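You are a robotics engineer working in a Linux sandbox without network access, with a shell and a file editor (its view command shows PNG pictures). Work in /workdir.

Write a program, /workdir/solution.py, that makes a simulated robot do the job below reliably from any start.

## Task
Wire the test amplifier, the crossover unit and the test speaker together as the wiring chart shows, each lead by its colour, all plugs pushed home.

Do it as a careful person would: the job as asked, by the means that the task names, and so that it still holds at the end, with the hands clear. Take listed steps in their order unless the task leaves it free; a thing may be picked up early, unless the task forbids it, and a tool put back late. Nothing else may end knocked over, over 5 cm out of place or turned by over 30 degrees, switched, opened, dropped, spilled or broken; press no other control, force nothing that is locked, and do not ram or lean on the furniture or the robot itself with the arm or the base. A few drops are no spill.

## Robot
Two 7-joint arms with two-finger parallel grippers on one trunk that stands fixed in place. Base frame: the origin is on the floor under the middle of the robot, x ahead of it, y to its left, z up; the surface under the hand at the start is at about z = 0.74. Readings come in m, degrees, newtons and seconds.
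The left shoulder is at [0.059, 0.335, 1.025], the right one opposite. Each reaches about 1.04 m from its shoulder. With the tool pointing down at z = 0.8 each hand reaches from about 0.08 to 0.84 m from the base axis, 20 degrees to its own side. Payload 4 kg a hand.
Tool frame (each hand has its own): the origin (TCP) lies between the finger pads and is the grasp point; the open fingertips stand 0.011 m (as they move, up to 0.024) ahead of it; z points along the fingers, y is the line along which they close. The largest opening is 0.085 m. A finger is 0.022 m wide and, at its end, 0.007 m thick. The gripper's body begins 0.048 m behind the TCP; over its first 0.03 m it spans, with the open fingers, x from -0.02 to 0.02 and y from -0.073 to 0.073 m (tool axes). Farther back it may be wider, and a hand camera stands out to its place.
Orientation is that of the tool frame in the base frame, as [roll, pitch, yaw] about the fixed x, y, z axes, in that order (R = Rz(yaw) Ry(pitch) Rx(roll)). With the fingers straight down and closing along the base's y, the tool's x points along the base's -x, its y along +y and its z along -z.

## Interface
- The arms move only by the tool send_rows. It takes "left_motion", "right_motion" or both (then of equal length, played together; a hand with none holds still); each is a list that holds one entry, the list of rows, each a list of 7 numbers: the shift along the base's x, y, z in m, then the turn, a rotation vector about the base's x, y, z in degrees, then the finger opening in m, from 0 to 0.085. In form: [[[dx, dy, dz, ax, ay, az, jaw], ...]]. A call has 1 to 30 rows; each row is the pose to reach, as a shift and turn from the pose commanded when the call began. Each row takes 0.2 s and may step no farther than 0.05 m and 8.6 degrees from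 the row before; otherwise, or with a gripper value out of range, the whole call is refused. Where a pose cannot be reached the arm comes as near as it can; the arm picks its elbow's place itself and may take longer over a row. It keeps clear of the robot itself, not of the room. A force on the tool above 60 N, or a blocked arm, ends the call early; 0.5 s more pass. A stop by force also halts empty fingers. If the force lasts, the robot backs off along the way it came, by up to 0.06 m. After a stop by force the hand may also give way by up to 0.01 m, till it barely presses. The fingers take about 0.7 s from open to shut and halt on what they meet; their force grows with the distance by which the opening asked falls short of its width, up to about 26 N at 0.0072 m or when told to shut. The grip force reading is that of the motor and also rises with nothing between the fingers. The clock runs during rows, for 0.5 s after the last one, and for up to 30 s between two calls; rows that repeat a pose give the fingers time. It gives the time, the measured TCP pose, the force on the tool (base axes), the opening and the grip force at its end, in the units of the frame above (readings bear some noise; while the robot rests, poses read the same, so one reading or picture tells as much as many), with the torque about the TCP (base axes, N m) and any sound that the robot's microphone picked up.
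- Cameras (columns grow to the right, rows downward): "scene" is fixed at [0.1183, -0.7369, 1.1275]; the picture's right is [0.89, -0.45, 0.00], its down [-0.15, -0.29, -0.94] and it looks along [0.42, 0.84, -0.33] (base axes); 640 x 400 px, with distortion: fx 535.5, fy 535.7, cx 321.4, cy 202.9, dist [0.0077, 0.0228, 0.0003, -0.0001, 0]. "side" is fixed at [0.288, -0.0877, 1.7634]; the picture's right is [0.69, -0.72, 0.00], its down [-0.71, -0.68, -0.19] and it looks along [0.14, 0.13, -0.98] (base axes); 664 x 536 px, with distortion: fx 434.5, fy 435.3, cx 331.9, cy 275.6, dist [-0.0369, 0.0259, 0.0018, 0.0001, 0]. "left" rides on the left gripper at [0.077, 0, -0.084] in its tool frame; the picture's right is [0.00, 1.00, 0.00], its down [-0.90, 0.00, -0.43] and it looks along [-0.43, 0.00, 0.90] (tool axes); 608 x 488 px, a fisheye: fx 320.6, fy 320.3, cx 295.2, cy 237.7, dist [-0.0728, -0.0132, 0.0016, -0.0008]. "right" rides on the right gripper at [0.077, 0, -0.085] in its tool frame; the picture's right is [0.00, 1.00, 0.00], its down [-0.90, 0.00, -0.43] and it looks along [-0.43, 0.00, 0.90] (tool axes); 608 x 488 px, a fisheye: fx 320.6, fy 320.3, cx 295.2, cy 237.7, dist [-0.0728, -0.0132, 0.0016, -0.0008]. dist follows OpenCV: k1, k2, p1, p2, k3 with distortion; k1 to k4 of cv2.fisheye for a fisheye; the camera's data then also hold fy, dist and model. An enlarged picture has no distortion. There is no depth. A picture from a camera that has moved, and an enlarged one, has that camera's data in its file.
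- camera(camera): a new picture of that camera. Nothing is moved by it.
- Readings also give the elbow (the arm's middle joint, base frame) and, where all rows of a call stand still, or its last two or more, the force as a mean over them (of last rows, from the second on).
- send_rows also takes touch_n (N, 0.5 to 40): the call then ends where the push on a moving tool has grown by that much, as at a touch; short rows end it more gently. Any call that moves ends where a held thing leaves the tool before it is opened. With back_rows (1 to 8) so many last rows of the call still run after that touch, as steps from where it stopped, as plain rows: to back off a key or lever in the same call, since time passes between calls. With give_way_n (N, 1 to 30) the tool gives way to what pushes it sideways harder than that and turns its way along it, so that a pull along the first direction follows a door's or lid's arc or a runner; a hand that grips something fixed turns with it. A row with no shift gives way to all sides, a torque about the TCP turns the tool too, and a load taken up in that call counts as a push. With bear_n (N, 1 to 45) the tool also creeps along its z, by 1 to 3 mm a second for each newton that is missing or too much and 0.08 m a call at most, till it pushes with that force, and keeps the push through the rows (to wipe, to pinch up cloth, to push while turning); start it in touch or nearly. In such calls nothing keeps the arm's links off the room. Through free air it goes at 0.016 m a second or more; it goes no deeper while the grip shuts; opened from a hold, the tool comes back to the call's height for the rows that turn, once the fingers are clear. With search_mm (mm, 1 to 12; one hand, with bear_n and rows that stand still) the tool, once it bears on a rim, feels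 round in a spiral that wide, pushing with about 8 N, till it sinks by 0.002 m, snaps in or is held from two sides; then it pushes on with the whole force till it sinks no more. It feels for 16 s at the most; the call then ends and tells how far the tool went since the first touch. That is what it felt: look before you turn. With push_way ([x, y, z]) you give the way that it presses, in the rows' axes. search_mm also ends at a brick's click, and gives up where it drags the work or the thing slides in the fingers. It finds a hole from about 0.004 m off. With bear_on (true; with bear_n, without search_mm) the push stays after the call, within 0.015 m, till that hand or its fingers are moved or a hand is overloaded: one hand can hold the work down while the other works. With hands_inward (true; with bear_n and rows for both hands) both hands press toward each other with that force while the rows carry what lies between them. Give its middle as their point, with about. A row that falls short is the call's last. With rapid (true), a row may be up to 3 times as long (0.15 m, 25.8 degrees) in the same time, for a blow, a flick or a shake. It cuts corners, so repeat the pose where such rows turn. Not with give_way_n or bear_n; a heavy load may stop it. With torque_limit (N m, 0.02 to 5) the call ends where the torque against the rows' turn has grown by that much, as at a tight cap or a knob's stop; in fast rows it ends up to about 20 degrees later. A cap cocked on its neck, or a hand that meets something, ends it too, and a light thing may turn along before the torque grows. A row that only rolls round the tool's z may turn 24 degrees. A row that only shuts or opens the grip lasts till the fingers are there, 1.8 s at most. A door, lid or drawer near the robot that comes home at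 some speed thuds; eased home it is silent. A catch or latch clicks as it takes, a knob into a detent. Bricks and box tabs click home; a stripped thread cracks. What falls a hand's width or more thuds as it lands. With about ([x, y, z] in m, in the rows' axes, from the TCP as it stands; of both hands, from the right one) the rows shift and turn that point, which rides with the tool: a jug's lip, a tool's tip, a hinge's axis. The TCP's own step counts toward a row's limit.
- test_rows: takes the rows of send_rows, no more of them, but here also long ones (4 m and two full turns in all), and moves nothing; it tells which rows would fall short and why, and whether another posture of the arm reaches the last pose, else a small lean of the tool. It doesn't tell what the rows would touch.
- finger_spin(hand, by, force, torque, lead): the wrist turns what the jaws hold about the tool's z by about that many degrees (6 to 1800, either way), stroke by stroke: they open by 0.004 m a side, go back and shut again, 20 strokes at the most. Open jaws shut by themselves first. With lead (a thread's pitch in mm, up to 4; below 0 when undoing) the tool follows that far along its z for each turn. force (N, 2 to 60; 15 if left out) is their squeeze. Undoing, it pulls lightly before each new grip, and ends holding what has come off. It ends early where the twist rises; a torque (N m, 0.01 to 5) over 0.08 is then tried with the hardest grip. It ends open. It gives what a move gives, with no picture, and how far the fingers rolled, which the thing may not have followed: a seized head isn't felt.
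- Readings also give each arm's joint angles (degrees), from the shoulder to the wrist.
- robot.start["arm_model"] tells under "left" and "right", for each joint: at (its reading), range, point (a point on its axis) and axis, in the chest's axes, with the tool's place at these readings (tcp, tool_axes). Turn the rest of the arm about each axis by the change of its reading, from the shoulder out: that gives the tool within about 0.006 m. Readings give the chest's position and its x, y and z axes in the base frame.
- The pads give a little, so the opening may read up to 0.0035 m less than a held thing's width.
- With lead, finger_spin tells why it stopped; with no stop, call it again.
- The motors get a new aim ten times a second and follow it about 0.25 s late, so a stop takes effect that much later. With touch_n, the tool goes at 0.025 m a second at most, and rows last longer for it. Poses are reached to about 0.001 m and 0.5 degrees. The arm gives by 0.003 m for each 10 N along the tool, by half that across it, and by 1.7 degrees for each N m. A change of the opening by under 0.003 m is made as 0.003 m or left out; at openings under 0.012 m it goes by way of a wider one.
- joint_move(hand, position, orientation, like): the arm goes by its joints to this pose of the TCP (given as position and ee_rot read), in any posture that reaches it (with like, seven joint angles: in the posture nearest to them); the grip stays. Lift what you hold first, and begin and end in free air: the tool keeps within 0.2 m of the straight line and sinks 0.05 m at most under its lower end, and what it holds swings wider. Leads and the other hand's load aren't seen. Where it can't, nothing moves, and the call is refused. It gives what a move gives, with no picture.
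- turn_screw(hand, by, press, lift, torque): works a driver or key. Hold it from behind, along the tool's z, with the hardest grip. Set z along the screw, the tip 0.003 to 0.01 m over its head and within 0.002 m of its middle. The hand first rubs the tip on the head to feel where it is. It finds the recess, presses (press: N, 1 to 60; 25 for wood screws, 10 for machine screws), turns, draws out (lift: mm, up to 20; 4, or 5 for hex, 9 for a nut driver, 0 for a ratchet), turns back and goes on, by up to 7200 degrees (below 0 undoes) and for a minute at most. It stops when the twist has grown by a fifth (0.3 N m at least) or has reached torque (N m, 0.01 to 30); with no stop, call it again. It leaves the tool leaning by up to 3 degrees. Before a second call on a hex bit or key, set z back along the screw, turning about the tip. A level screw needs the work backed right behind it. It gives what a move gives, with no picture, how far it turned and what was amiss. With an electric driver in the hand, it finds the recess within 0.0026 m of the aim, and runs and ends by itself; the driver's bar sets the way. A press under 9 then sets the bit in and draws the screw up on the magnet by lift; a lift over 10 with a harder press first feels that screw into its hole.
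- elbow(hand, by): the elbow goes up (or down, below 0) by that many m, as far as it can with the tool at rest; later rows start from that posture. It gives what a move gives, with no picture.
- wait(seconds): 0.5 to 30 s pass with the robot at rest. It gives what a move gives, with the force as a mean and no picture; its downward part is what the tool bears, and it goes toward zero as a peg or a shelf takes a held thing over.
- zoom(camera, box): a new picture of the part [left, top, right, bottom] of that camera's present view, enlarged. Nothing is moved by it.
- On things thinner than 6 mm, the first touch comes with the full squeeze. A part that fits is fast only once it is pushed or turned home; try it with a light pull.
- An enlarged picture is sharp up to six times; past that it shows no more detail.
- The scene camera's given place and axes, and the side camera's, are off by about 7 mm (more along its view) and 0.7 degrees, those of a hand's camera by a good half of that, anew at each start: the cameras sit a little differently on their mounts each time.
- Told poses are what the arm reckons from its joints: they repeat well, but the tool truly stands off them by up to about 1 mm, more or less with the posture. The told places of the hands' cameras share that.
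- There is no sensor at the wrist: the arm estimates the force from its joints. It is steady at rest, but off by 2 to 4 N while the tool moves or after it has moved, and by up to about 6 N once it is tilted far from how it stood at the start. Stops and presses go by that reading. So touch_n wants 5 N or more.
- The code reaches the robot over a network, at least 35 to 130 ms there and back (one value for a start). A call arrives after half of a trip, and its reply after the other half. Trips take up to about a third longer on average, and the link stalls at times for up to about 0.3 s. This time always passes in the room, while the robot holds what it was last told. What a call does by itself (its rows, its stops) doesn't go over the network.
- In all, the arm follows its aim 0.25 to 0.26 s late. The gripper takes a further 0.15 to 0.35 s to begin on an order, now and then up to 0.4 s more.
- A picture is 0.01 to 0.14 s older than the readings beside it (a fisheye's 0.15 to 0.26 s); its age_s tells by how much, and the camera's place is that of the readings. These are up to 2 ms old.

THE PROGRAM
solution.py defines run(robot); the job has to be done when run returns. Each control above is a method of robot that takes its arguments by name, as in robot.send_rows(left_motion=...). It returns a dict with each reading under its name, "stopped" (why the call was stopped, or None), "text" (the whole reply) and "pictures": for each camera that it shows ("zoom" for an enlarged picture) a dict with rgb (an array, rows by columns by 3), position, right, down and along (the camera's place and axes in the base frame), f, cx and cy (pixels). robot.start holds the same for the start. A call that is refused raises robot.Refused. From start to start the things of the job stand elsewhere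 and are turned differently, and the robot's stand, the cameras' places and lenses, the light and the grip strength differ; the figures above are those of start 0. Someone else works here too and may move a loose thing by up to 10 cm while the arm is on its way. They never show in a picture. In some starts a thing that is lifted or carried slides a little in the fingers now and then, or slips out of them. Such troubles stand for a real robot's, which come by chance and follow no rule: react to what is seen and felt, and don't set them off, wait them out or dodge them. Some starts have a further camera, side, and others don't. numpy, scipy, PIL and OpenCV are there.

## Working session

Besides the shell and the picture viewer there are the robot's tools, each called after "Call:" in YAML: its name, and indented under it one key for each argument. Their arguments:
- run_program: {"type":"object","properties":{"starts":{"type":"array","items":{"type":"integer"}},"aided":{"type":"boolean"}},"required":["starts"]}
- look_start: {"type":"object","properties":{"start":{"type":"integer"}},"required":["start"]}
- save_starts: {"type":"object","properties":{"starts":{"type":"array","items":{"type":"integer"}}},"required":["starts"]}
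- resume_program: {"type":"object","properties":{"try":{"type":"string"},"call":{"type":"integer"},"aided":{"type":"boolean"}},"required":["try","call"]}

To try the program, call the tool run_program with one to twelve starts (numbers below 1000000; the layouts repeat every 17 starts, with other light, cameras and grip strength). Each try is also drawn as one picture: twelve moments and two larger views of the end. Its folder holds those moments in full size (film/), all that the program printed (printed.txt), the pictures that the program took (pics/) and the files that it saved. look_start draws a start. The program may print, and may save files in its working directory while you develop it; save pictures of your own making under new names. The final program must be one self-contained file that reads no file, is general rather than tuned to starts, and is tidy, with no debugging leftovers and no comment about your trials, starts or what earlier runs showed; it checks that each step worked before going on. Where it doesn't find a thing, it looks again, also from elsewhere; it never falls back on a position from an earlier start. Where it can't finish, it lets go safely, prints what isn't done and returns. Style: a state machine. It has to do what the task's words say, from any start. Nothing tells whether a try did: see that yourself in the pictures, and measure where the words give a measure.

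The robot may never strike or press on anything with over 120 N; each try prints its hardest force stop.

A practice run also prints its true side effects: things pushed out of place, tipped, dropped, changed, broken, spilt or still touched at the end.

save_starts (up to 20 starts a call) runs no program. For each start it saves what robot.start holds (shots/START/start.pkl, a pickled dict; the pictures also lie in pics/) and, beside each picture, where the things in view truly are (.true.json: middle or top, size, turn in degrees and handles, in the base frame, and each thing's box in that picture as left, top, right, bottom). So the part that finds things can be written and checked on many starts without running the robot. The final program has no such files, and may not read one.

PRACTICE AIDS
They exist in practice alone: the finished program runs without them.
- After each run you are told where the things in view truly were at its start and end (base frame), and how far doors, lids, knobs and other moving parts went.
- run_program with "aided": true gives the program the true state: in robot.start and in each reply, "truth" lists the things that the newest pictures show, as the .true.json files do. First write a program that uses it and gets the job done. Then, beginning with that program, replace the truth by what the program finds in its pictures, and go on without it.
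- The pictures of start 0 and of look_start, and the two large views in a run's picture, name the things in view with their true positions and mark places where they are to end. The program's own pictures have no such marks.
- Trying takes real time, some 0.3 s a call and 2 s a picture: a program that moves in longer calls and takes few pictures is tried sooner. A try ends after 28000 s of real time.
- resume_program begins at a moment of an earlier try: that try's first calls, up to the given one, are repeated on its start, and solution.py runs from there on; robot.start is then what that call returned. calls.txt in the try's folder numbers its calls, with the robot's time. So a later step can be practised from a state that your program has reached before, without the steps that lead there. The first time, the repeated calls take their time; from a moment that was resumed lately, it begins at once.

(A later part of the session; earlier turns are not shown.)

```bash
cd /workdir && python3 summ.py runs/021_start80 | cut -c1-420 | grep -v "^$"; python3 pushstat.py 'runs/021_*'
```

```text
===== runs/021_start80 t 1136.1 Not done: the red plug is not home in crossover IN+.
   
   x LOW: R(0.618,-0.183,-10) q1.0 m1 TOW 5.79 -0.12 !the plug has to be drawn into the open;
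    s COM R(0.591,0.073,-17);
   x COM: L(0.441,0.005,78) q1.0 m3 lo-2/30 c0.0 DROP !the plug slipped out of the fingers;
    x COM L(0.459,0.020,101);
   x LOW: R(0.545,-0.183,-74) q0.86 m5 !there is no room for the fingers;
   x LOW: R(0.545,-0.183,-74) q0.87 m6 !there is no room for the fingers;
   a PLUS: L(0.637,0.352,-16) q0.97 m7 HI-2/30 c2.02 !the hole is not seen;
   a PLUS: L(0.441,0.257,62) q0.95 m8 lo-2/24 c1.1 <thud> DROP <thud, thud> !the plug slipped out of the fingers;
   x LOW: R(0.545,-0.183,-74) q0.87 m9 !there is no room for the fingers;
   x LOW: L(0.557,-0.173,-74) q0.89 m10 !there is no room for the fingers;
   s TWEETER: L(0.500,-0.116,18) q0.37 !the plug is not where it was seen;
   x LOW: R(0.545,-0.183,-74) q0.86 m11 !there is no room for the fingers;
   x LOW: L(0.557,-0.174,-74) q0.89 X-0.005,0.002 m12 !there is no room for the fingers;
   s WOOFER: R(0.545,-0.183,-74) q0.88 m13 !there is no room for the fingers;
   s WOOFER: R(0.545,-0.183,-74) q0.88 m14 !there is no room for the fingers;
   s WOOFER: R(0.545,-0.183,-74) q0.89 m15 !there is no room for the fingers;
   a MINUS: L(0.608,0.200,-17) q0.95 m16 lo-6/30 c0.85 NOSNAP45.24 !the plug did not snap in; !neither the plug nor the socket is seen;
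   x IN-: L(0.533,-0.110,-13) q0.88 m17 TOW 5.6 -0.115 !the plug has to be drawn into the open;
   x IN-: L(0.552,-0.152,15) q0.78 m18 TOW 2.86 -0.045 !the plug has to be drawn into the open;
   x IN-: L(0.496,-0.254,-34) q0.9 m19 HI-2/30 c3.62 <stopped in row 7 (left hand): the held thing left > NOSNAP25.24 !the plug did not snap in; VIN-(6.3,0.91,0.0) !the plug needs another push; ok46.65 VIN-(4.1,0.94,1.0) !the plug needs another push; ok20.78 !neither the plug nor the socket is seen;
    x HIGH R(0.638,-0.069,19);    s TWEETER R(0.669,-0.122,-40);
   x LOW: R(0.582,-0.160,-62) q0.93 m22 TOW 11.11 -0.055 !the plug has to be drawn into the open;
    s WOOFER R(0.587,-0.131,-23);
   x LOW: R(0.616,-0.093,19) q0.99 X-0.01,-0.001 m24 TOW 2.55 -0.025 !the plug has to be drawn into the open;
   x LOW: L(0.569,-0.093,50) q0.95 m25 HI-2/24 c2.3 SLIDE <stopped in row 6 (left hand): the held thing left > !the plug slipped out of the fingers; !the plug is not in the socket; VMINUS(-2.8,0.5,0.0) !the plug needs another push; ok22.09 VMINUS(0.0,0.53,0.5) !the plug needs another push; ok18.62 VMINUS(0.1,0.52,1.0)
   x LOW: L(0.677,0.050,41) q1.0 m26 TOW 22.96 -0.09 !the plug has to be drawn into the open; <stopped in row 7 (left hand): the force on the too>
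   x LOW: L(0.648,0.047,41) q1.0 m27 TOW 3.46 -0.025 !the plug has to be drawn into the open;
   x LOW: L(0.619,0.032,38) q1.0 m28 lo-2/24 c0.54 DROP !the plug slipped out of the fingers;
   x LOW: L(0.648,0.059,56) q1.0 m29 TOW 11.91 -0.05 !the plug has to be drawn into the open;
    x LOW L(0.590,0.055,47);
   a PLUS: R(0.475,-0.658,-70) q0.18 !the plug is not where it was seen; !the plug is not found; !the plug is not found; VMINUS(0.0,0.55,1.0)
   a PLUS: R(0.457,-0.635,148) q0.21 !the plug is not where it was seen; !the plug is not found; !the plug is not found; VMINUS(-0.2,0.54,1.0) !the plug is not found; !the plug is not found; VMINUS(0.2,0.57,1.0) !the plug is not found; !the plug is not found; VMINUS(-0.3,0.5,1.0) !the plug is not found; VMINUS(0.4,0.55,1.0) !the plug is not found; VMINUS(-0.0,0.55,1.0)
x |y| left tilt steps ex ey ez Fx Fy Fz tipx tipy tipz
78
   all  78 [  0.62   0.15   0.54  14.36   1.4   -7.07  -0.11  -1.6  -13.91   0.08   1.66  19.8   -0.08  -0.76] sd [1.09 1.99 3.94 1.23]
 1step  61 [  0.62   0.16   0.48  14.42   1.    -6.49  -0.03  -1.44 -12.93  -0.17   1.65  18.71   0.11  -0.49] sd [1.11 1.62 1.45 1.12]
 2step  12 [  0.62   0.11   0.92  13.35   2.    -9.35  -0.49  -2.28 -17.67   1.68   1.18  20.82  -0.24  -1.82] sd [0.62 2.69 1.53 0.74]
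    3+   5 [  0.6    0.18   0.4   15.98   4.8   -8.66  -0.12  -1.86 -16.8   -0.76   3.06  30.62  -2.1   -1.58] sd [1.08 3.18 8.77 1.59]
    HI   8 [  0.65   0.11   0.5    9.72   1.25  -5.78   0.36  -0.66 -11.25   0.45   0.9   20.52   0.17   0.18] sd [2.62 1.49 2.5  2.96]
    LO  70 [  0.61   0.15   0.54  14.89   1.41  -7.22  -0.16  -1.7  -14.21   0.04   1.75  19.72  -0.11  -0.87] sd [0.66 2.02 4.06 0.76]
  near  51 [  0.58   0.15   0.53  14.56   1.37  -7.2   -0.15  -1.62 -13.92   0.01   1.69  19.63   0.17  -0.72] sd [0.99 2.01 4.14 1.1 ]
   far  26 [  0.69   0.15   0.54  13.93   1.46  -6.78  -0.    -1.55 -13.94   0.19   1.61  20.23  -0.6   -0.85] sd [1.28 1.99 3.52 1.46]
  left  42 [  0.62   0.13   1.    14.09   1.4   -7.15  -0.39  -1.62 -13.52   1.09   1.3   19.98  -0.09  -0.82] sd [1.15 2.01 4.32 1.32]
 right  36 [  0.62   0.18   0.    14.67   1.39  -6.98   0.23  -1.57 -14.36  -1.09   2.09  19.59  -0.08  -0.69] sd [1.01 1.88 3.42 1.11]
```

View /workdir/runs/021_start80/film.png

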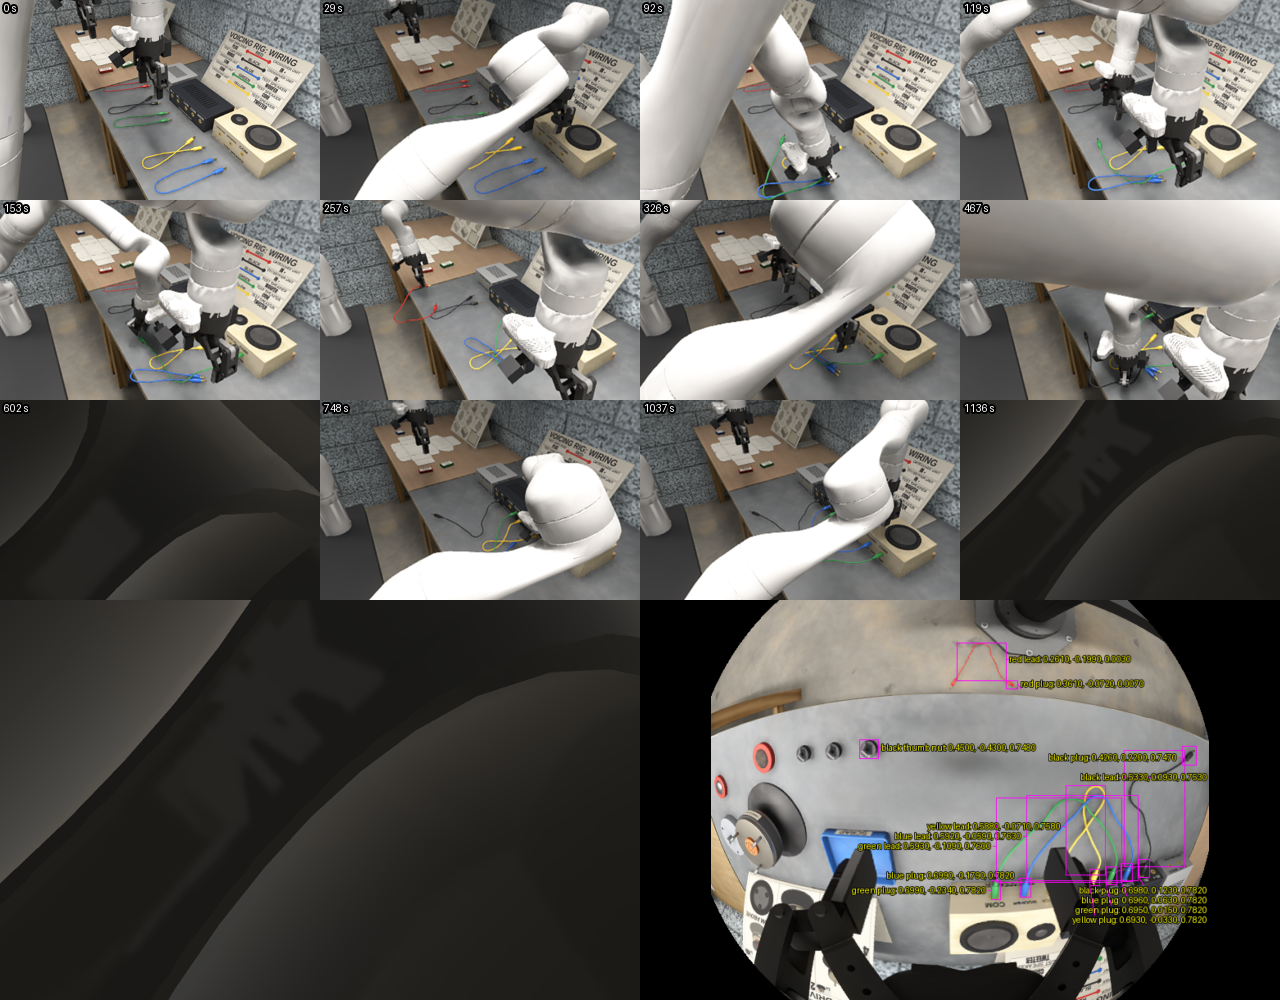

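```bash
cd /workdir && wc -l src/*.py && cat build.sh && cat src/p1_base.py
```

```text
  178 src/p1_base.py
  192 src/p2_sock.py
  279 src/p3_plug.py
  186 src/p4_hand.py
  294 src/p5_plan.py
  510 src/p6_job.py
 1639 total
#!/bin/bash
cd /workdir; cat src/p[0-9]*.py > sol.py
"""Wire the test amplifier, the crossover unit and the test speaker as the wiring chart shows.

The hand cameras find the units and the plugs. Each plug is picked from the bench, measured in the
fingers, aimed at its socket and pushed until it snaps home. Lengths are in metres, angles in degrees.
"""
import itertools
import re
from dataclasses import dataclass, replace

import cv2
import numpy as np
from scipy import ndimage
from scipy.optimize import least_squares
from scipy.spatial import cKDTree
from scipy.spatial.transform import Rotation

# ---------------------------------------------------------------------------------------------------
# The equipment
# ---------------------------------------------------------------------------------------------------

CHART = {
    "red": (("amplifier", "PLUS"), ("crossover", "IN+")),
    "black": (("amplifier", "MINUS"), ("crossover", "IN-")),
    "blue": (("crossover", "LOW"), ("speaker", "WOOFER")),
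    "green": (("crossover", "COM"), ("speaker", "COM")),
    "yellow": (("crossover", "HIGH"), ("speaker", "TWEETER")),
}

# Front panels: width, height, and how far each socket lies to the left of the panel's middle.
PANELS = {
    "crossover": (0.26, 0.076, {"IN+": 0.104, "IN-": 0.056, "LOW": -0.004, "COM": -0.052, "HIGH": -0.100}),
    "speaker": (0.23, 0.094, {"TWEETER": 0.075, "WOOFER": 0.020, "COM": -0.035}),
    "amplifier": (0.16, 0.076, {"PLUS": 0.014, "MINUS": -0.040}),
}
UNIT_DEPTH = 0.15
BENCH_Z = 0.74
SOCKET_Z = BENCH_Z + 0.042
RING_RADIUS, HOLE_RADIUS = 0.009, 0.0024

# A plug, along its axis from the middle of its grip towards the pin.
PLUG_RADIUS, PIN_RADIUS, CORD_RADIUS = 0.007, 0.00185, 0.0022
PLUG_TAIL, PLUG_REAR, PLUG_FRONT, PLUG_TIP = -0.0248, -0.0149, 0.015, 0.0325
PIN_DEPTH = 0.0174      # of the pin's tip behind the panel, with the plug home
CORD_LENGTH = 0.39

UP = np.array([0.0, 0.0, 1.0])
def dbg(*a):  # dev
    with open("log.txt", "a") as f: print(*a, file=f)  # dev


def unit(v):
    return v / np.linalg.norm(v, axis=-1, keepdims=True)


def heading(yaw, pitch=0.0):
    yaw, pitch = np.radians([yaw, pitch])
    return np.array([np.cos(yaw) * np.cos(pitch), np.sin(yaw) * np.cos(pitch), np.sin(pitch)])


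def yaw_of(v):
    return float(np.degrees(np.arctan2(v[1], v[0])))


def pitch_of(v):
    return float(np.degrees(np.arctan2(v[2], np.hypot(v[0], v[1]))))


def wrap(angle):
    return (angle + 180.0) % 360.0 - 180.0


def turn(rotvec):
    return Rotation.from_rotvec(rotvec, degrees=True).as_matrix()


def tool_axes(tilt, yaw):
    """Fingers down, leaning forward by `tilt` towards `yaw`; the hand's camera is behind them."""
    return turn([0, 0, yaw]) @ turn([0, -tilt, 0]) @ np.diag([-1.0, 1.0, -1.0])


def block(x, y, z):
    return np.array([[a, b, c] for a in x for b in y for c in z], float)


def skin(corners):
    """Points on and in the convex block with these corners."""
    i, j = np.triu_indices(len(corners), 1)
    return (corners[i] + np.linspace(0, 1, 7)[:, None, None] * (corners[j] - corners[i])).reshape(-1, 3)


# ---------------------------------------------------------------------------------------------------
# Pictures
# ---------------------------------------------------------------------------------------------------

class View:
    """A picture with its camera model; `mount` corrects the camera's told place on the hand."""

    def __init__(self, picture, mount=np.zeros(6)):
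        self.picture = picture
        self.rgb = picture["rgb"]
        u, _, vt = np.linalg.svd(np.array([picture["right"], picture["down"], picture["along"]], float).T)
        self.origin = np.array(picture["position"], float) + u @ vt @ mount[:3]
        self.axes = u @ vt @ turn(mount[3:])
        self.focal = np.array([picture["f"], picture.get("fy", picture["f"])], float)
        self.centre = np.array([picture["cx"], picture["cy"]], float)
        self.fisheye = picture["dist"] if picture.get("model") == "fisheye" else None

    def _stretch(self, angle):
        k, a2 = self.fisheye, angle * angle
        return 1 + a2 * (k[0] + a2 * (k[1] + a2 * (k[2] + a2 * k[3])))

    def project(self, points):
        q = (np.asarray(points) - self.origin) @ self.axes
        if self.fisheye is None:
            return q[..., :2] / np.maximum(q[..., 2:], 1e-4) * self.focal + self.centre
        r = np.hypot(q[..., 0], q[..., 1]) + 1e-12
        angle = np.minimum(np.arctan2(r, q[..., 2]), 1.45)
        return q[..., :2] * (angle * self._stretch(angle) / r)[..., None] * self.focal + self.centre

    def ray(self, pixels):
        xy = (np.asarray(pixels, float) - self.centre) / self.focal
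        if self.fisheye is not None:
            r = np.linalg.norm(xy, axis=-1, keepdims=True) + 1e-12
            angle = r
            for _ in range(12):
                angle = r / self._stretch(angle)
            xy = xy * np.tan(angle) / r
        return unit(np.concatenate([xy, np.ones_like(xy[..., :1])], -1)) @ self.axes.T

    def on_plane(self, pixels, point, normal):
        ray = self.ray(pixels)
        return self.origin + ray * (((point - self.origin) @ normal) / (ray @ normal))[..., None]

    def shows(self, points, margin=4):
        uv = self.project(points)
        size = np.array(self.rgb.shape[1::-1])
        inside = np.all((uv > margin) & (uv < size - 1 - margin), axis=-1)
        if self.fisheye is not None:
            inside &= np.linalg.norm(uv - self.centre, axis=-1) < 0.49 * size[0] - margin
        return inside

    def sample(self, image, points):
        return sample(image, self.project(points))


def sample(image, pixels):
    uv = pixels.astype(np.float32)
    return cv2.remap(image, uv[..., 0], uv[..., 1], cv2.INTER_LINEAR, borderMode=cv2.BORDER_REPLICATE)


def disc(across):
    return cv2.getStructuringElement(cv2.MORPH_ELLIPSE, (across, across))


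def log_colours(rgb):
    return np.log(rgb.astype(np.float32) + 12.0)


def goldness(logs):
    return (logs[..., 0] + logs[..., 1]) / 2 - logs[..., 2]


def softened(misses):
    """Residuals whose squares grow only slowly beyond 1, so that wrong matches count little."""
    return np.sign(misses) * np.sqrt(2 * np.log1p(misses ** 2 / 2))


def peak_offset(a, b, c):
    """Where the parabola through three neighbouring samples peaks, from the middle one."""
    bend = a - 2 * b + c
    return np.clip(0.5 * (a - c) / np.where(bend < -1e-9, bend, -np.inf), -0.5, 0.5)


def strongest(score):
    """Row and column of the largest value, to a fraction of a cell."""
    r, c = np.array(np.unravel_index(np.argmax(score[1:-1, 1:-1]), np.array(score.shape) - 2)) + 1
    return r + peak_offset(*score[r - 1:r + 2, c]), c + peak_offset(*score[r, c - 1:c + 2])
```

```bash
cd /workdir && cat src/p2_sock.py
```

```text
# ---------------------------------------------------------------------------------------------------
# Units and their sockets
# ---------------------------------------------------------------------------------------------------

@dataclass
class Unit:
    name: str
    middle: np.ndarray      # of the front panel, at the sockets' height
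    yaw: float              # the way in which plugs go in

    @property
    def inward(self):
        return heading(self.yaw)

    @property
    def left(self):
        return heading(self.yaw + 90)

    def socket(self, label):
        return self.middle + self.left * PANELS[self.name][2][label]

    def corners(self):
        width, height, _ = PANELS[self.name]
        local = block((0, UNIT_DEPTH), (-width / 2, width / 2), (BENCH_Z - SOCKET_Z, BENCH_Z - SOCKET_Z + height))
        return self.middle + local @ turn([0, 0, self.yaw]).T

    def distance(self, points):
        """From the unit's box; below zero inside it."""
        width, height, _ = PANELS[self.name]
        d = np.asarray(points) - self.middle
        out = np.stack([np.abs(d @ self.inward - UNIT_DEPTH / 2) - UNIT_DEPTH / 2,
                        np.abs(d @ self.left) - width / 2,
                        d[..., 2] + SOCKET_Z - BENCH_Z - height], -1)
        return np.linalg.norm(np.maximum(out, 0), axis=-1) + np.minimum(out.max(-1), 0)


def ring_kernel(inner, outer, cell, half, sector=None):
    y, x = np.mgrid[-half:half + 1, -half:half + 1] * cell
    r = np.hypot(x, y)
    kernel = np.clip((outer - r) / cell + 0.5, 0, 1) * np.clip((r - inner) / cell + 0.5 + (inner == 0), 0, 1)
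    if sector is not None:
        kernel *= np.cos(np.arctan2(y, x) - np.radians(sector)) > 0.7
    return (kernel / kernel.sum()).astype(np.float32)


def ring_score(logs, cell, sectors=(0, 90, 180, 270)):
    """Above 1 where an upright picture of a panel shows a gold ring round a dark hole."""
    half = int(0.013 / cell)
    gold, light = goldness(logs), logs[..., 0]
    hole = cv2.filter2D(light, -1, ring_kernel(0, 0.0015, cell, half))
    score = np.full(gold.shape, np.inf, np.float32)
    for sector in sectors:
        ring = ring_kernel(0.0042, 0.0078, cell, half, sector)
        rim = cv2.filter2D(gold, -1, ring - ring_kernel(0.0102, 0.0128, cell, half, sector))
        score = np.minimum(score, np.minimum(rim / 0.08, (cv2.filter2D(light, -1, ring) - hole) / 0.12))
    return score


def panel_points(middle, left, half_width, half_height, cell):
    across = np.arange(-round(half_width / cell), round(half_width / cell) + 1) * cell
    down = np.arange(-round(half_height / cell), round(half_height / cell) + 1) * cell
    return middle - across[None, :, None] * left - down[:, None, None] * UP


def hole_centre(view, guess, left, reach):
    """The middle of the dark hole within `reach` of `guess`, on the panel through it, and its contrast."""
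    cell, half = 0.0002, 22
    light = view.sample(view.rgb, panel_points(guess, left, reach + half * cell, reach + half * cell, cell))
    kernel = ring_kernel(HOLE_RADIUS, 0.0042, cell, half) - ring_kernel(0, HOLE_RADIUS, cell, half)
    light = light[..., :2].mean(-1, dtype=np.float32)
    score = cv2.filter2D(light, -1, kernel)[half:-half, half:-half]
    row, col = strongest(score)
    middle = (score.shape[0] - 1) / 2
    around = light[half + int(row) - 16:half + int(row) + 17, half + int(col) - 16:half + int(col) + 17]
    point = guess - (col - middle) * cell * left - (row - middle) * cell * UP
    return point, float(score.max() / (np.percentile(around, 80) + 5))


def find_rings(view):
    """Pixels of the empty sockets in a picture, from a sweep of upright planes over the bench."""
    logs, cell, left = log_colours(view.rgb), 0.001, np.array([0.0, 1.0, 0.0])
    found = []
    for ahead in np.geomspace(0.08, 0.62, 42):
        points = panel_points(np.array([view.origin[0] + ahead, view.origin[1], SOCKET_Z]), left,
                              min(1.3 * np.hypot(ahead, view.origin[2] - SOCKET_Z), 0.5), 0.024, cell)
        score = ring_score(view.sample(logs, points), cell)
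        peaks = (score > 1) & (score == ndimage.maximum_filter(score, 9)) & view.shows(points, 8)
        peaks[:13] = peaks[-13:] = False
        found += [(score[r, c], points[r, c]) for r, c in zip(*np.nonzero(peaks))]
    pixels = []
    for _, point in sorted(found, key=lambda f: -f[0]):
        pixel = view.project(hole_centre(view, point, left, 0.002)[0])
        if all(np.linalg.norm(pixel - p) > 4 for p in pixels):
            pixels.append(pixel)
    return np.array(pixels).reshape(-1, 2)


def match_units(points, tolerance=0.009):
    """Units whose rows of sockets fit these points; the longest row is placed first."""
    units, free = {}, np.asarray(points)[:, :2]
    for name, (width, _, offsets) in PANELS.items():
        offsets = np.array(list(offsets.values()))
        best = None
        for i, j in np.argwhere(free[:, None, 1] > free[None, :, 1] + 0.03):
            span = free[i] - free[j]
            left = unit(span)
            if left[1] < 0.8:
                continue
            for a, b in np.argwhere(np.abs(offsets[:, None] - offsets - np.linalg.norm(span)) < tolerance):
                middle = (free[i] + free[j] - (offsets[a] + offsets[b]) * left) / 2
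                guess = Unit(name, np.append(middle, SOCKET_Z), yaw_of(left) - 90)
                if any(abs((guess.middle - u.middle) @ u.left) < (width + PANELS[u.name][0]) / 2 - 0.02
                       and abs((guess.middle - u.middle) @ u.inward) < UNIT_DEPTH for u in units.values()):
                    continue
                gaps = np.linalg.norm(middle + offsets[:, None, None] * left - free, axis=-1)
                seen = (gaps.min(1) < tolerance).sum()
                apart = min([np.linalg.norm(guess.middle - u.middle) for u in units.values()], default=0)
                score = seen + np.clip(1 - gaps / tolerance, 0, 1).sum() * 0.2 - 2 * apart
                if seen >= min(len(offsets), 4) and (best is None or score > best[0]):
                    best = score, guess, gaps.min(0) > 2 * tolerance
        if best:
            units[name], free = best[1], free[best[2]]
    return units


def label_rings(view, pixels, units, tolerance):
    """Which socket each ring of a picture is."""
    names = [(u.name, label) for u in units.values() for label in PANELS[u.name][2]]
    if not len(pixels):
        return []
    sockets = np.array([units[name].socket(label) for name, label in names])
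    gaps = np.linalg.norm(view.on_plane(pixels, SOCKET_Z * UP, UP)[:, None] - sockets, axis=-1)
    return [(names[k], pixels[gaps[:, k].argmin()]) for k in range(len(names)) if gaps[:, k].min() < tolerance]


def adjust(units, sightings, hands):
    """Refine the units' places and the mounts of the hands' cameras together; returns the units.

    `sightings` holds (hand, picture, labelled rings).
    """
    spread = np.array([0.004] * 3 + [0.4] * 3)

    def unpack(x):
        shifts = x[6 * len(hands):].reshape(-1, 4)
        return ({box.name: Unit(box.name, box.middle + 0.001 * s[:3], box.yaw + s[3]) for box, s in zip(units.values(), shifts)},
                {hand: x[6 * i:6 * i + 6] * spread for i, hand in enumerate(hands)})

    def residuals(x):
        new_units, mounts = unpack(x)
        misses = [View(picture, mounts[hand]).project([new_units[name].socket(label) for (name, label), _ in rings])
                  - [pixel for _, pixel in rings] for hand, picture, rings in sightings if rings]
        heights = [(box.middle[2] - SOCKET_Z) / 0.0007 for box in new_units.values()]
        return np.concatenate([0.6 * softened(np.vstack(misses).ravel()), x[:6 * len(hands)], heights])

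    start = np.concatenate([hand.mount / spread for hand in hands] + [np.zeros(4 * len(units))])
    units, mounts = unpack(least_squares(residuals, start).x)
    for hand in hands:
        hand.mount = mounts[hand]
    dbg("  adjust", [len(s[2]) for s in sightings], [(m * [1e3, 1e3, 1e3, 1, 1, 1]).round(1) for m in mounts.values()], [(u.middle.round(4), round(float(u.yaw), 1)) for u in units.values()], [np.abs(View(p, h.mount).project([units[n].socket(l) for (n, l), _ in r]) - [q for _, q in r]).mean().round(2) for h, p, r in sightings if r])  # dev
    return units


def squared_up(view, box):
    """The unit, turned to fit the edges and the lines of print that run along its panel."""
    light = log_colours(view.rgb).mean(-1)
    across, depths = np.linspace(-0.5, 0.5, 150) * PANELS[box.name][0], np.arange(-0.02, 0.03, 0.0003)

    def sharpness(guess):
        points = guess.middle + across[:, None, None] * guess.left + depths[:, None] * guess.inward
        steps = ndimage.gaussian_filter1d(view.sample(light, points), 1.5, axis=1, order=1)
        return np.sum(np.mean(steps * view.shows(points), axis=0) ** 2)

    return max((replace(box, yaw=box.yaw + swing) for swing in np.arange(-10, 10.1, 0.2)), key=sharpness)


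def relocated(box, marks):
    """The unit, moved so that its sockets lie on the most marks; `marks` holds for each label where it may be.

    None unless two sockets at least agree.
    """
    best, best_score = None, 1.2
    for label, points in marks.items():
        for point, swing in itertools.product(points, range(-15, 16)):
            guess = replace(box, yaw=box.yaw + swing)
            guess.middle = box.middle + point - guess.socket(label)
            misses = np.array([min(own - guess.socket(other), key=np.linalg.norm) for other, own in marks.items() if len(own)])
            fits = np.clip(1 - np.sum(misses ** 2, axis=1) / 0.007 ** 2, 0, 1)
            score = fits.sum() - 4 * np.linalg.norm(guess.middle - box.middle) - abs(swing) / 60
            if score > best_score:
                best, best_score = replace(guess, middle=guess.middle + fits @ misses / fits.sum()), score
    return best
```

```bash
cd /workdir && cat src/p3_plug.py
```

```text
# ---------------------------------------------------------------------------------------------------
# Plugs and cords
# ---------------------------------------------------------------------------------------------------

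# Each colour's difference from grey, as (log red - log green, goldness).
TINTS = {"red": (1.1, 0.68), "green": (-0.68, 0.15), "blue": (-0.48, -0.75), "yellow": (0.08, 0.8)}


@dataclass(eq=False)
class Plug:
    colour: str
    centre: np.ndarray
    axes: np.ndarray        # columns: towards the pin, to its left, up
    roll: float = 0.0       # of its eight flats
    pin_shows: bool = True
    quality: float = 0.0    # the share of its outline that pictures bear out

    @property
    def along(self):
        return self.axes[:, 0]

    @property
    def yaw(self):
        return yaw_of(self.along)

    @property
    def tip(self):
        return self.centre + PLUG_TIP * self.along

    @property
    def tail(self):
        return self.centre + PLUG_TAIL * self.along

    def points(self, local):
        return self.centre + np.asarray(local) @ self.axes.T

    def surface(self, local):
        return self.points(local @ turn([self.roll, 0, 0]).T)

    def nudged(self, step):
        """Shifted along its own axes by step[:3], turned left by step[3], nose up by step[4], rolled by step[5]."""
        return replace(self, centre=self.points(step[:3]), axes=self.axes @ turn([0, -step[4], step[3]]),
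                       roll=self.roll + step[5])

    def carried(self, position, axes):
        return replace(self, centre=position + axes @ self.centre, axes=axes @ self.axes)

    def relative_to(self, position, axes):
        return self.carried(-axes.T @ position, axes.T)

    def blocks(self):
        return [self.surface(part) for part in PLUG_PARTS.values()]


def level_plug(colour, centre, yaw):
    return Plug(colour, np.asarray(centre, float), turn([0, 0, yaw]))


def turned_part(stations, corners):
    angles = (np.arange(corners) + 0.5) * 2 * np.pi / corners
    return np.array([[s, r * np.cos(a), r * np.sin(a)] for s, r in stations for a in angles])


PLUG_PARTS = {
    "grip": turned_part([(PLUG_REAR, 0.006), (PLUG_REAR + 0.0022, PLUG_RADIUS), (PLUG_FRONT, PLUG_RADIUS)], 8),
    "sleeve": turned_part([(PLUG_TAIL, 0.003), (PLUG_REAR, 0.0045)], 16),
    "pin": turned_part([(PLUG_FRONT, PIN_RADIUS), (PLUG_TIP - 0.002, PIN_RADIUS), (PLUG_TIP, 0.0008)], 16),
    "cord": turned_part([(PLUG_TAIL - 0.012, CORD_RADIUS), (PLUG_TAIL, CORD_RADIUS)], 16),
}


def outline(view, plug):
    """Points round the plug's silhouette, in its own frame, with their outward directions in the picture.

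    Their kinds are 0 on the moulding, 1 on the pin and 2 where the moulding borders on the pin.
    """
    hulls = {}
    for name, part in PLUG_PARTS.items():
        pixels = view.project(plug.surface(part)).astype(np.float32)
        order = cv2.convexHull(pixels, returnPoints=False)[:, 0]
        hulls[name] = part[order], pixels[order]
    points, normals, kinds = [], [], []
    for name in ("grip", "sleeve", "pin") if plug.pin_shows else ("grip", "sleeve"):
        corners, pixels = hulls[name]
        for a, b, pa, pb in zip(corners, np.roll(corners, -1, 0), pixels, np.roll(pixels, -1, 0)):
            normal = unit(np.array([pb[1] - pa[1], pa[0] - pb[0]]) + 1e-9)
            normal *= np.sign(normal @ (pa - pixels.mean(0)))
            count = int(np.ceil(np.linalg.norm(b - a) / (0.003 if abs(b[0] - a[0]) > 0.02 else 0.001)))
            for t in (np.arange(count) + 0.5) / count:
                pixel = tuple(float(v) for v in pa + t * (pb - pa))
                over = [n for n in hulls if n != name and cv2.pointPolygonTest(hulls[n][1], pixel, False) >= 0]
                if not over or (name == "grip" and over == ["pin"]):
                    points.append(a + t * (b - a))
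                    normals.append(normal)
                    kinds.append(2 if over else int(name == "pin"))
    return np.array(points), np.array(normals), np.array(kinds)


class Sight:
    """A picture as three channels, one for each kind of outline point, that are higher inside a plug than outside."""

    def __init__(self, view, colour):
        self.view = view
        logs = cv2.GaussianBlur(log_colours(view.rgb), (0, 0), 0.8)
        gold = goldness(logs)
        if colour == "black":
            body = -0.8 * logs.mean(-1)
        else:
            red, yellow = np.array(TINTS[colour]) / np.dot(TINTS[colour], TINTS[colour])
            body = float(red) * (logs[..., 0] - logs[..., 1]) + float(yellow) * gold
        self.channels = np.dstack([body, 1.6 * gold, logs.mean(-1) if colour == "yellow" else -1.6 * gold])


class Edges:
    """The picture's edges within `reach` of a plug's outline."""

    def __init__(self, sight, plug, reach):
        self.view = view = sight.view
        self.local, self.normals, self.kinds = outline(view, plug)
        self.per_metre = per_metre = view.focal[0] / np.linalg.norm(plug.centre - view.origin)
        cell = max(0.5, 0.0001 * per_metre)
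        width = int(round(max(1.5, 0.0005 * per_metre) / cell))
        count = int(np.ceil(reach * per_metre / cell))
        offsets = np.arange(-count - width, count + width + 1) * cell
        points, rows = plug.surface(self.local), np.arange(len(self.kinds))
        pixels = view.project(points)
        profile = sample(sight.channels, pixels[:, None] + offsets[:, None] * self.normals[:, None])[rows, :, self.kinds]
        steps = ndimage.correlate1d(profile, np.r_[np.ones(width), 0, -np.ones(width)] / width, axis=1)
        offsets, steps = offsets[width:-width], steps[:, width:-width]
        best = np.argmax((steps * np.exp(-0.5 * (offsets / (reach * per_metre)) ** 2))[:, 1:-1], axis=1) + 1
        shift = offsets[best] + cell * peak_offset(*(steps[rows, best + k] for k in (-1, 0, 1)))
        self.pixels = pixels + shift[:, None] * self.normals
        self.strength = np.clip(steps[rows, best] / 0.3, 0, 1) * view.shows(points)
        self.noise = max(0.7, 0.00012 * per_metre, 0.15 * reach * per_metre)

    def misses(self, plug):
        return np.sum((self.view.project(plug.surface(self.local)) - self.pixels) * self.normals, axis=1)

    def residuals(self, plug):
        return 0.5 * self.strength * softened(self.misses(plug) / self.noise)

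    def agreement(self, plug):
        agree = np.minimum(2 * self.strength, 1) * (np.abs(self.misses(plug)) < max(1.3, 0.0004 * self.per_metre))
        if not plug.pin_shows or not (self.kinds > 0).any():
            return float(agree.mean())
        return float(0.6 * agree[self.kinds == 0].mean() + 0.4 * agree[self.kinds > 0].mean())


def fit_plug(sight, guess, spread, start=np.zeros(6)):
    """Lay the plug's outline on the picture's edges; `spread` is how far it may be from `guess` (see nudged)."""
    spread = np.asarray(spread, float)
    x = np.asarray(start) / spread
    for reach in (0.003, 0.002, 0.001, 0.001):
        edges = Edges(sight, guess.nudged(x * spread), reach)
        x = least_squares(lambda x: np.append(edges.residuals(guess.nudged(x * spread)), x), x, method="lm", xtol=1e-3).x
    plug = guess.nudged(x * spread)
    return replace(plug, quality=edges.agreement(plug))


def best_fit(sight, guess, spread, starts):
    return max((fit_plug(sight, guess, spread, start) for start in starts), key=lambda plug: plug.quality)


class BenchMap:
    """A picture laid flat at the height of the loose plugs, or of the seated ones, sorted into the leads' colours."""
    cell = 0.001

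    def __init__(self, view, middle, half, hiding, seated=False):
        self.view, self.seated = view, seated
        self.corner = np.array([middle[0] - half[0], middle[1] - half[1]])
        x, y = np.meshgrid(*(c + np.arange(0, 2 * h, self.cell) for c, h in zip(self.corner, half)))
        self.grid = np.dstack([x, y, np.full_like(x, SOCKET_Z if seated else BENCH_Z + PLUG_RADIUS)])
        self.seen = view.shows(self.grid) & (view.sample(covered_pixels(view, hiding), self.grid) == 0)
        self.seen[[0, -1]] = self.seen[:, [0, -1]] = False
        blur = max(0.6, 0.4 * self.cell * view.focal[0] / (view.origin[2] - BENCH_Z))
        logs = view.sample(cv2.GaussianBlur(log_colours(view.rgb), (0, 0), blur), self.grid)
        tint = np.dstack([logs[..., 0] - logs[..., 1], goldness(logs)])
        grey = self.seen & (np.linalg.norm(tint, axis=-1) < 0.25)
        if grey.any():
            tint -= np.median(tint[grey], axis=0)
        self.colours = {}
        for colour, (red, yellow) in TINTS.items():
            like = tint[..., 0] * red + tint[..., 1] * yellow - 1.4 * np.abs(tint[..., 0] * yellow - tint[..., 1] * red)
            self.colours[colour] = np.clip((like / (red ** 2 + yellow ** 2) - 0.15) / 0.25, 0, 1) * self.seen
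        light = logs.mean(-1)
        around = cv2.morphologyEx(light, cv2.MORPH_CLOSE, disc(41))
        plain = np.clip((0.4 - np.linalg.norm(tint, axis=-1)) / 0.15, 0, 1)
        self.colours["black"] = np.clip((around - light - 0.3) / 0.3, 0, 1) * plain * self.seen
        self.gold = np.clip((tint[..., 1] - np.abs(tint[..., 0] - 0.1) - 0.05) / 0.2, 0, 1) * self.seen

    def at(self, layer, points):
        return sample(np.asarray(layer, np.float32), (points[..., :2] - self.corner) / self.cell)

    def plug_guesses(self, colour):
        """Places and headings where a thick stretch of this colour ends in a pin, the best first."""
        layer = self.colours[colour]
        layer = np.maximum(layer, 0.85 * cv2.morphologyEx(layer, cv2.MORPH_CLOSE, disc(9)))     # fills in the gloss
        thick = cv2.filter2D(layer, -1, ring_kernel(0, 0.0055, self.cell, 6)) > 0.6
        thick[::2, 1::2] = thick[1::2, ::2] = False
        centres = self.grid[thick][:12000]
        if not len(centres):
            return []
        yaws = np.arange(-30, 31, 6.0) if self.seated else np.arange(-180, 180, 6.0)
        ahead = np.array([heading(yaw) for yaw in yaws])
        left = np.cross(UP, ahead)

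        def mean(layer, along, across):
            return np.mean([self.at(layer, centres[:, None] + 0.001 * (s * ahead + t * left))
                            for s in along for t in across], axis=0)

        sides = [mean(layer, (-10, 0, 10), (side,)) for side in (-11, 11)]
        score = (mean(layer, (-12, -6, 0, 6, 13), (-4.2, 0, 4.2)) - 0.5 * np.minimum(*sides) - 0.1 * np.maximum(*sides)
                 - 0.4 * mean(layer, (20, 24), (-5, 5)) - 0.2 * mean(layer, (-23,), (-7, 7))
                 + 0.3 * mean(layer, (-18, -23, -29), (0,)) + 0.3 * mean(self.gold, (21, 25, 29), (0,))
                 - 0.2 * mean(layer, (38, 43), (0,)))
        guesses = []
        for k in np.argsort(-score.max(1)):
            if score[k].max() < 0.85 or len(guesses) == 6:
                break
            if all(np.linalg.norm(centres[k] - g.centre) > 0.011 for g in guesses):
                guesses.append(level_plug(colour, centres[k], yaws[score[k].argmax()]))
        return guesses

    def plugs(self, colour):
        sight = Sight(self.view, colour)
        return distinct([fit_plug(sight, replace(guess, pin_shows=not self.seated), [0.004, 0.004, 0.001, 8, 2, 1])
                         for guess in self.plug_guesses(colour)])

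    def follow_cord(self, plug, steps=36, stride=0.005):
        """The smoothest line of the plug's colour that leads away from its tail."""
        layer = self.colours[plug.colour].astype(np.float32)
        reward = 1.6 * cv2.GaussianBlur(layer, (0, 0), 1.2) - cv2.GaussianBlur(layer, (0, 0), 4.5) - 0.25
        covered = ~self.seen | (np.max([v for c, v in self.colours.items() if c != plug.colour], axis=0) > 0.5)
        reward[covered & (reward < 0)] = 0
        bends = np.array([-20.0, -11.0, -4.0, 0.0, 4.0, 11.0, 20.0])
        paths, yaws, scores = plug.tail[None, None, :2], np.array([plug.yaw + 180]), np.zeros(1)
        for _ in range(steps):
            yaws = yaws[:, None] + bends
            ends = paths[:, -1:] + stride * np.dstack([np.cos(np.radians(yaws)), np.sin(np.radians(yaws))])
            scores = (scores[:, None] + self.at(reward, ends) - (bends / 25) ** 2).ravel()
            yaws, ends, order = yaws.ravel(), ends.reshape(-1, 2), np.argsort(-scores)
            cells = np.round(np.column_stack([ends / self.cell, yaws / 6]))[order]
            keep = order[np.sort(np.unique(cells, axis=0, return_index=True)[1])[:200]]
            paths = np.concatenate([paths[keep // len(bends)], ends[keep, None]], axis=1)
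            yaws, scores = yaws[keep], scores[keep]
        return np.column_stack([paths[0], np.full(steps + 1, BENCH_Z + PLUG_RADIUS)])

    def lying_on(self, cord, colour):
        """The colours that hide a stretch of this cord."""
        line = (cord[:-1, None] + np.arange(0, 1, 0.2)[:, None] * np.diff(cord, axis=0)[:, None]).reshape(1, -1, 3)
        hidden = self.at(self.colours[colour], line) < 0.3
        return {other for other, layer in self.colours.items() if np.sum(hidden & (self.at(layer, line) > 0.8)) > 1}


def covered_pixels(view, blocks, margin=2):
    """The pixels that these convex blocks cover."""
    mask = np.zeros(view.rgb.shape[:2], np.uint8)
    for corners in blocks:
        points = skin(corners)
        points = points[(points - view.origin) @ view.axes[:, 2] > 0.004]
        if len(points) > 2:
            cv2.fillConvexPoly(mask, cv2.convexHull(np.clip(view.project(points), -9999, 9999).astype(np.int32)), 255)
    return cv2.dilate(mask, np.ones((2 * margin + 1,) * 2, np.uint8))


def distinct(plugs, least=0.45):
    """The well-seen plugs, the best first, without those that overlap a better one."""
    kept = []
    for plug in sorted(plugs, key=lambda p: -p.quality):
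        if plug.quality > least and not any(overlap(plug, other) for other in kept):
            kept.append(plug)
    return kept


def overlap(a, b):
    along, across, _ = np.abs(a.axes.T @ (b.centre - a.centre))
    return a.colour == b.colour and along < 0.028 and across < 0.011
```

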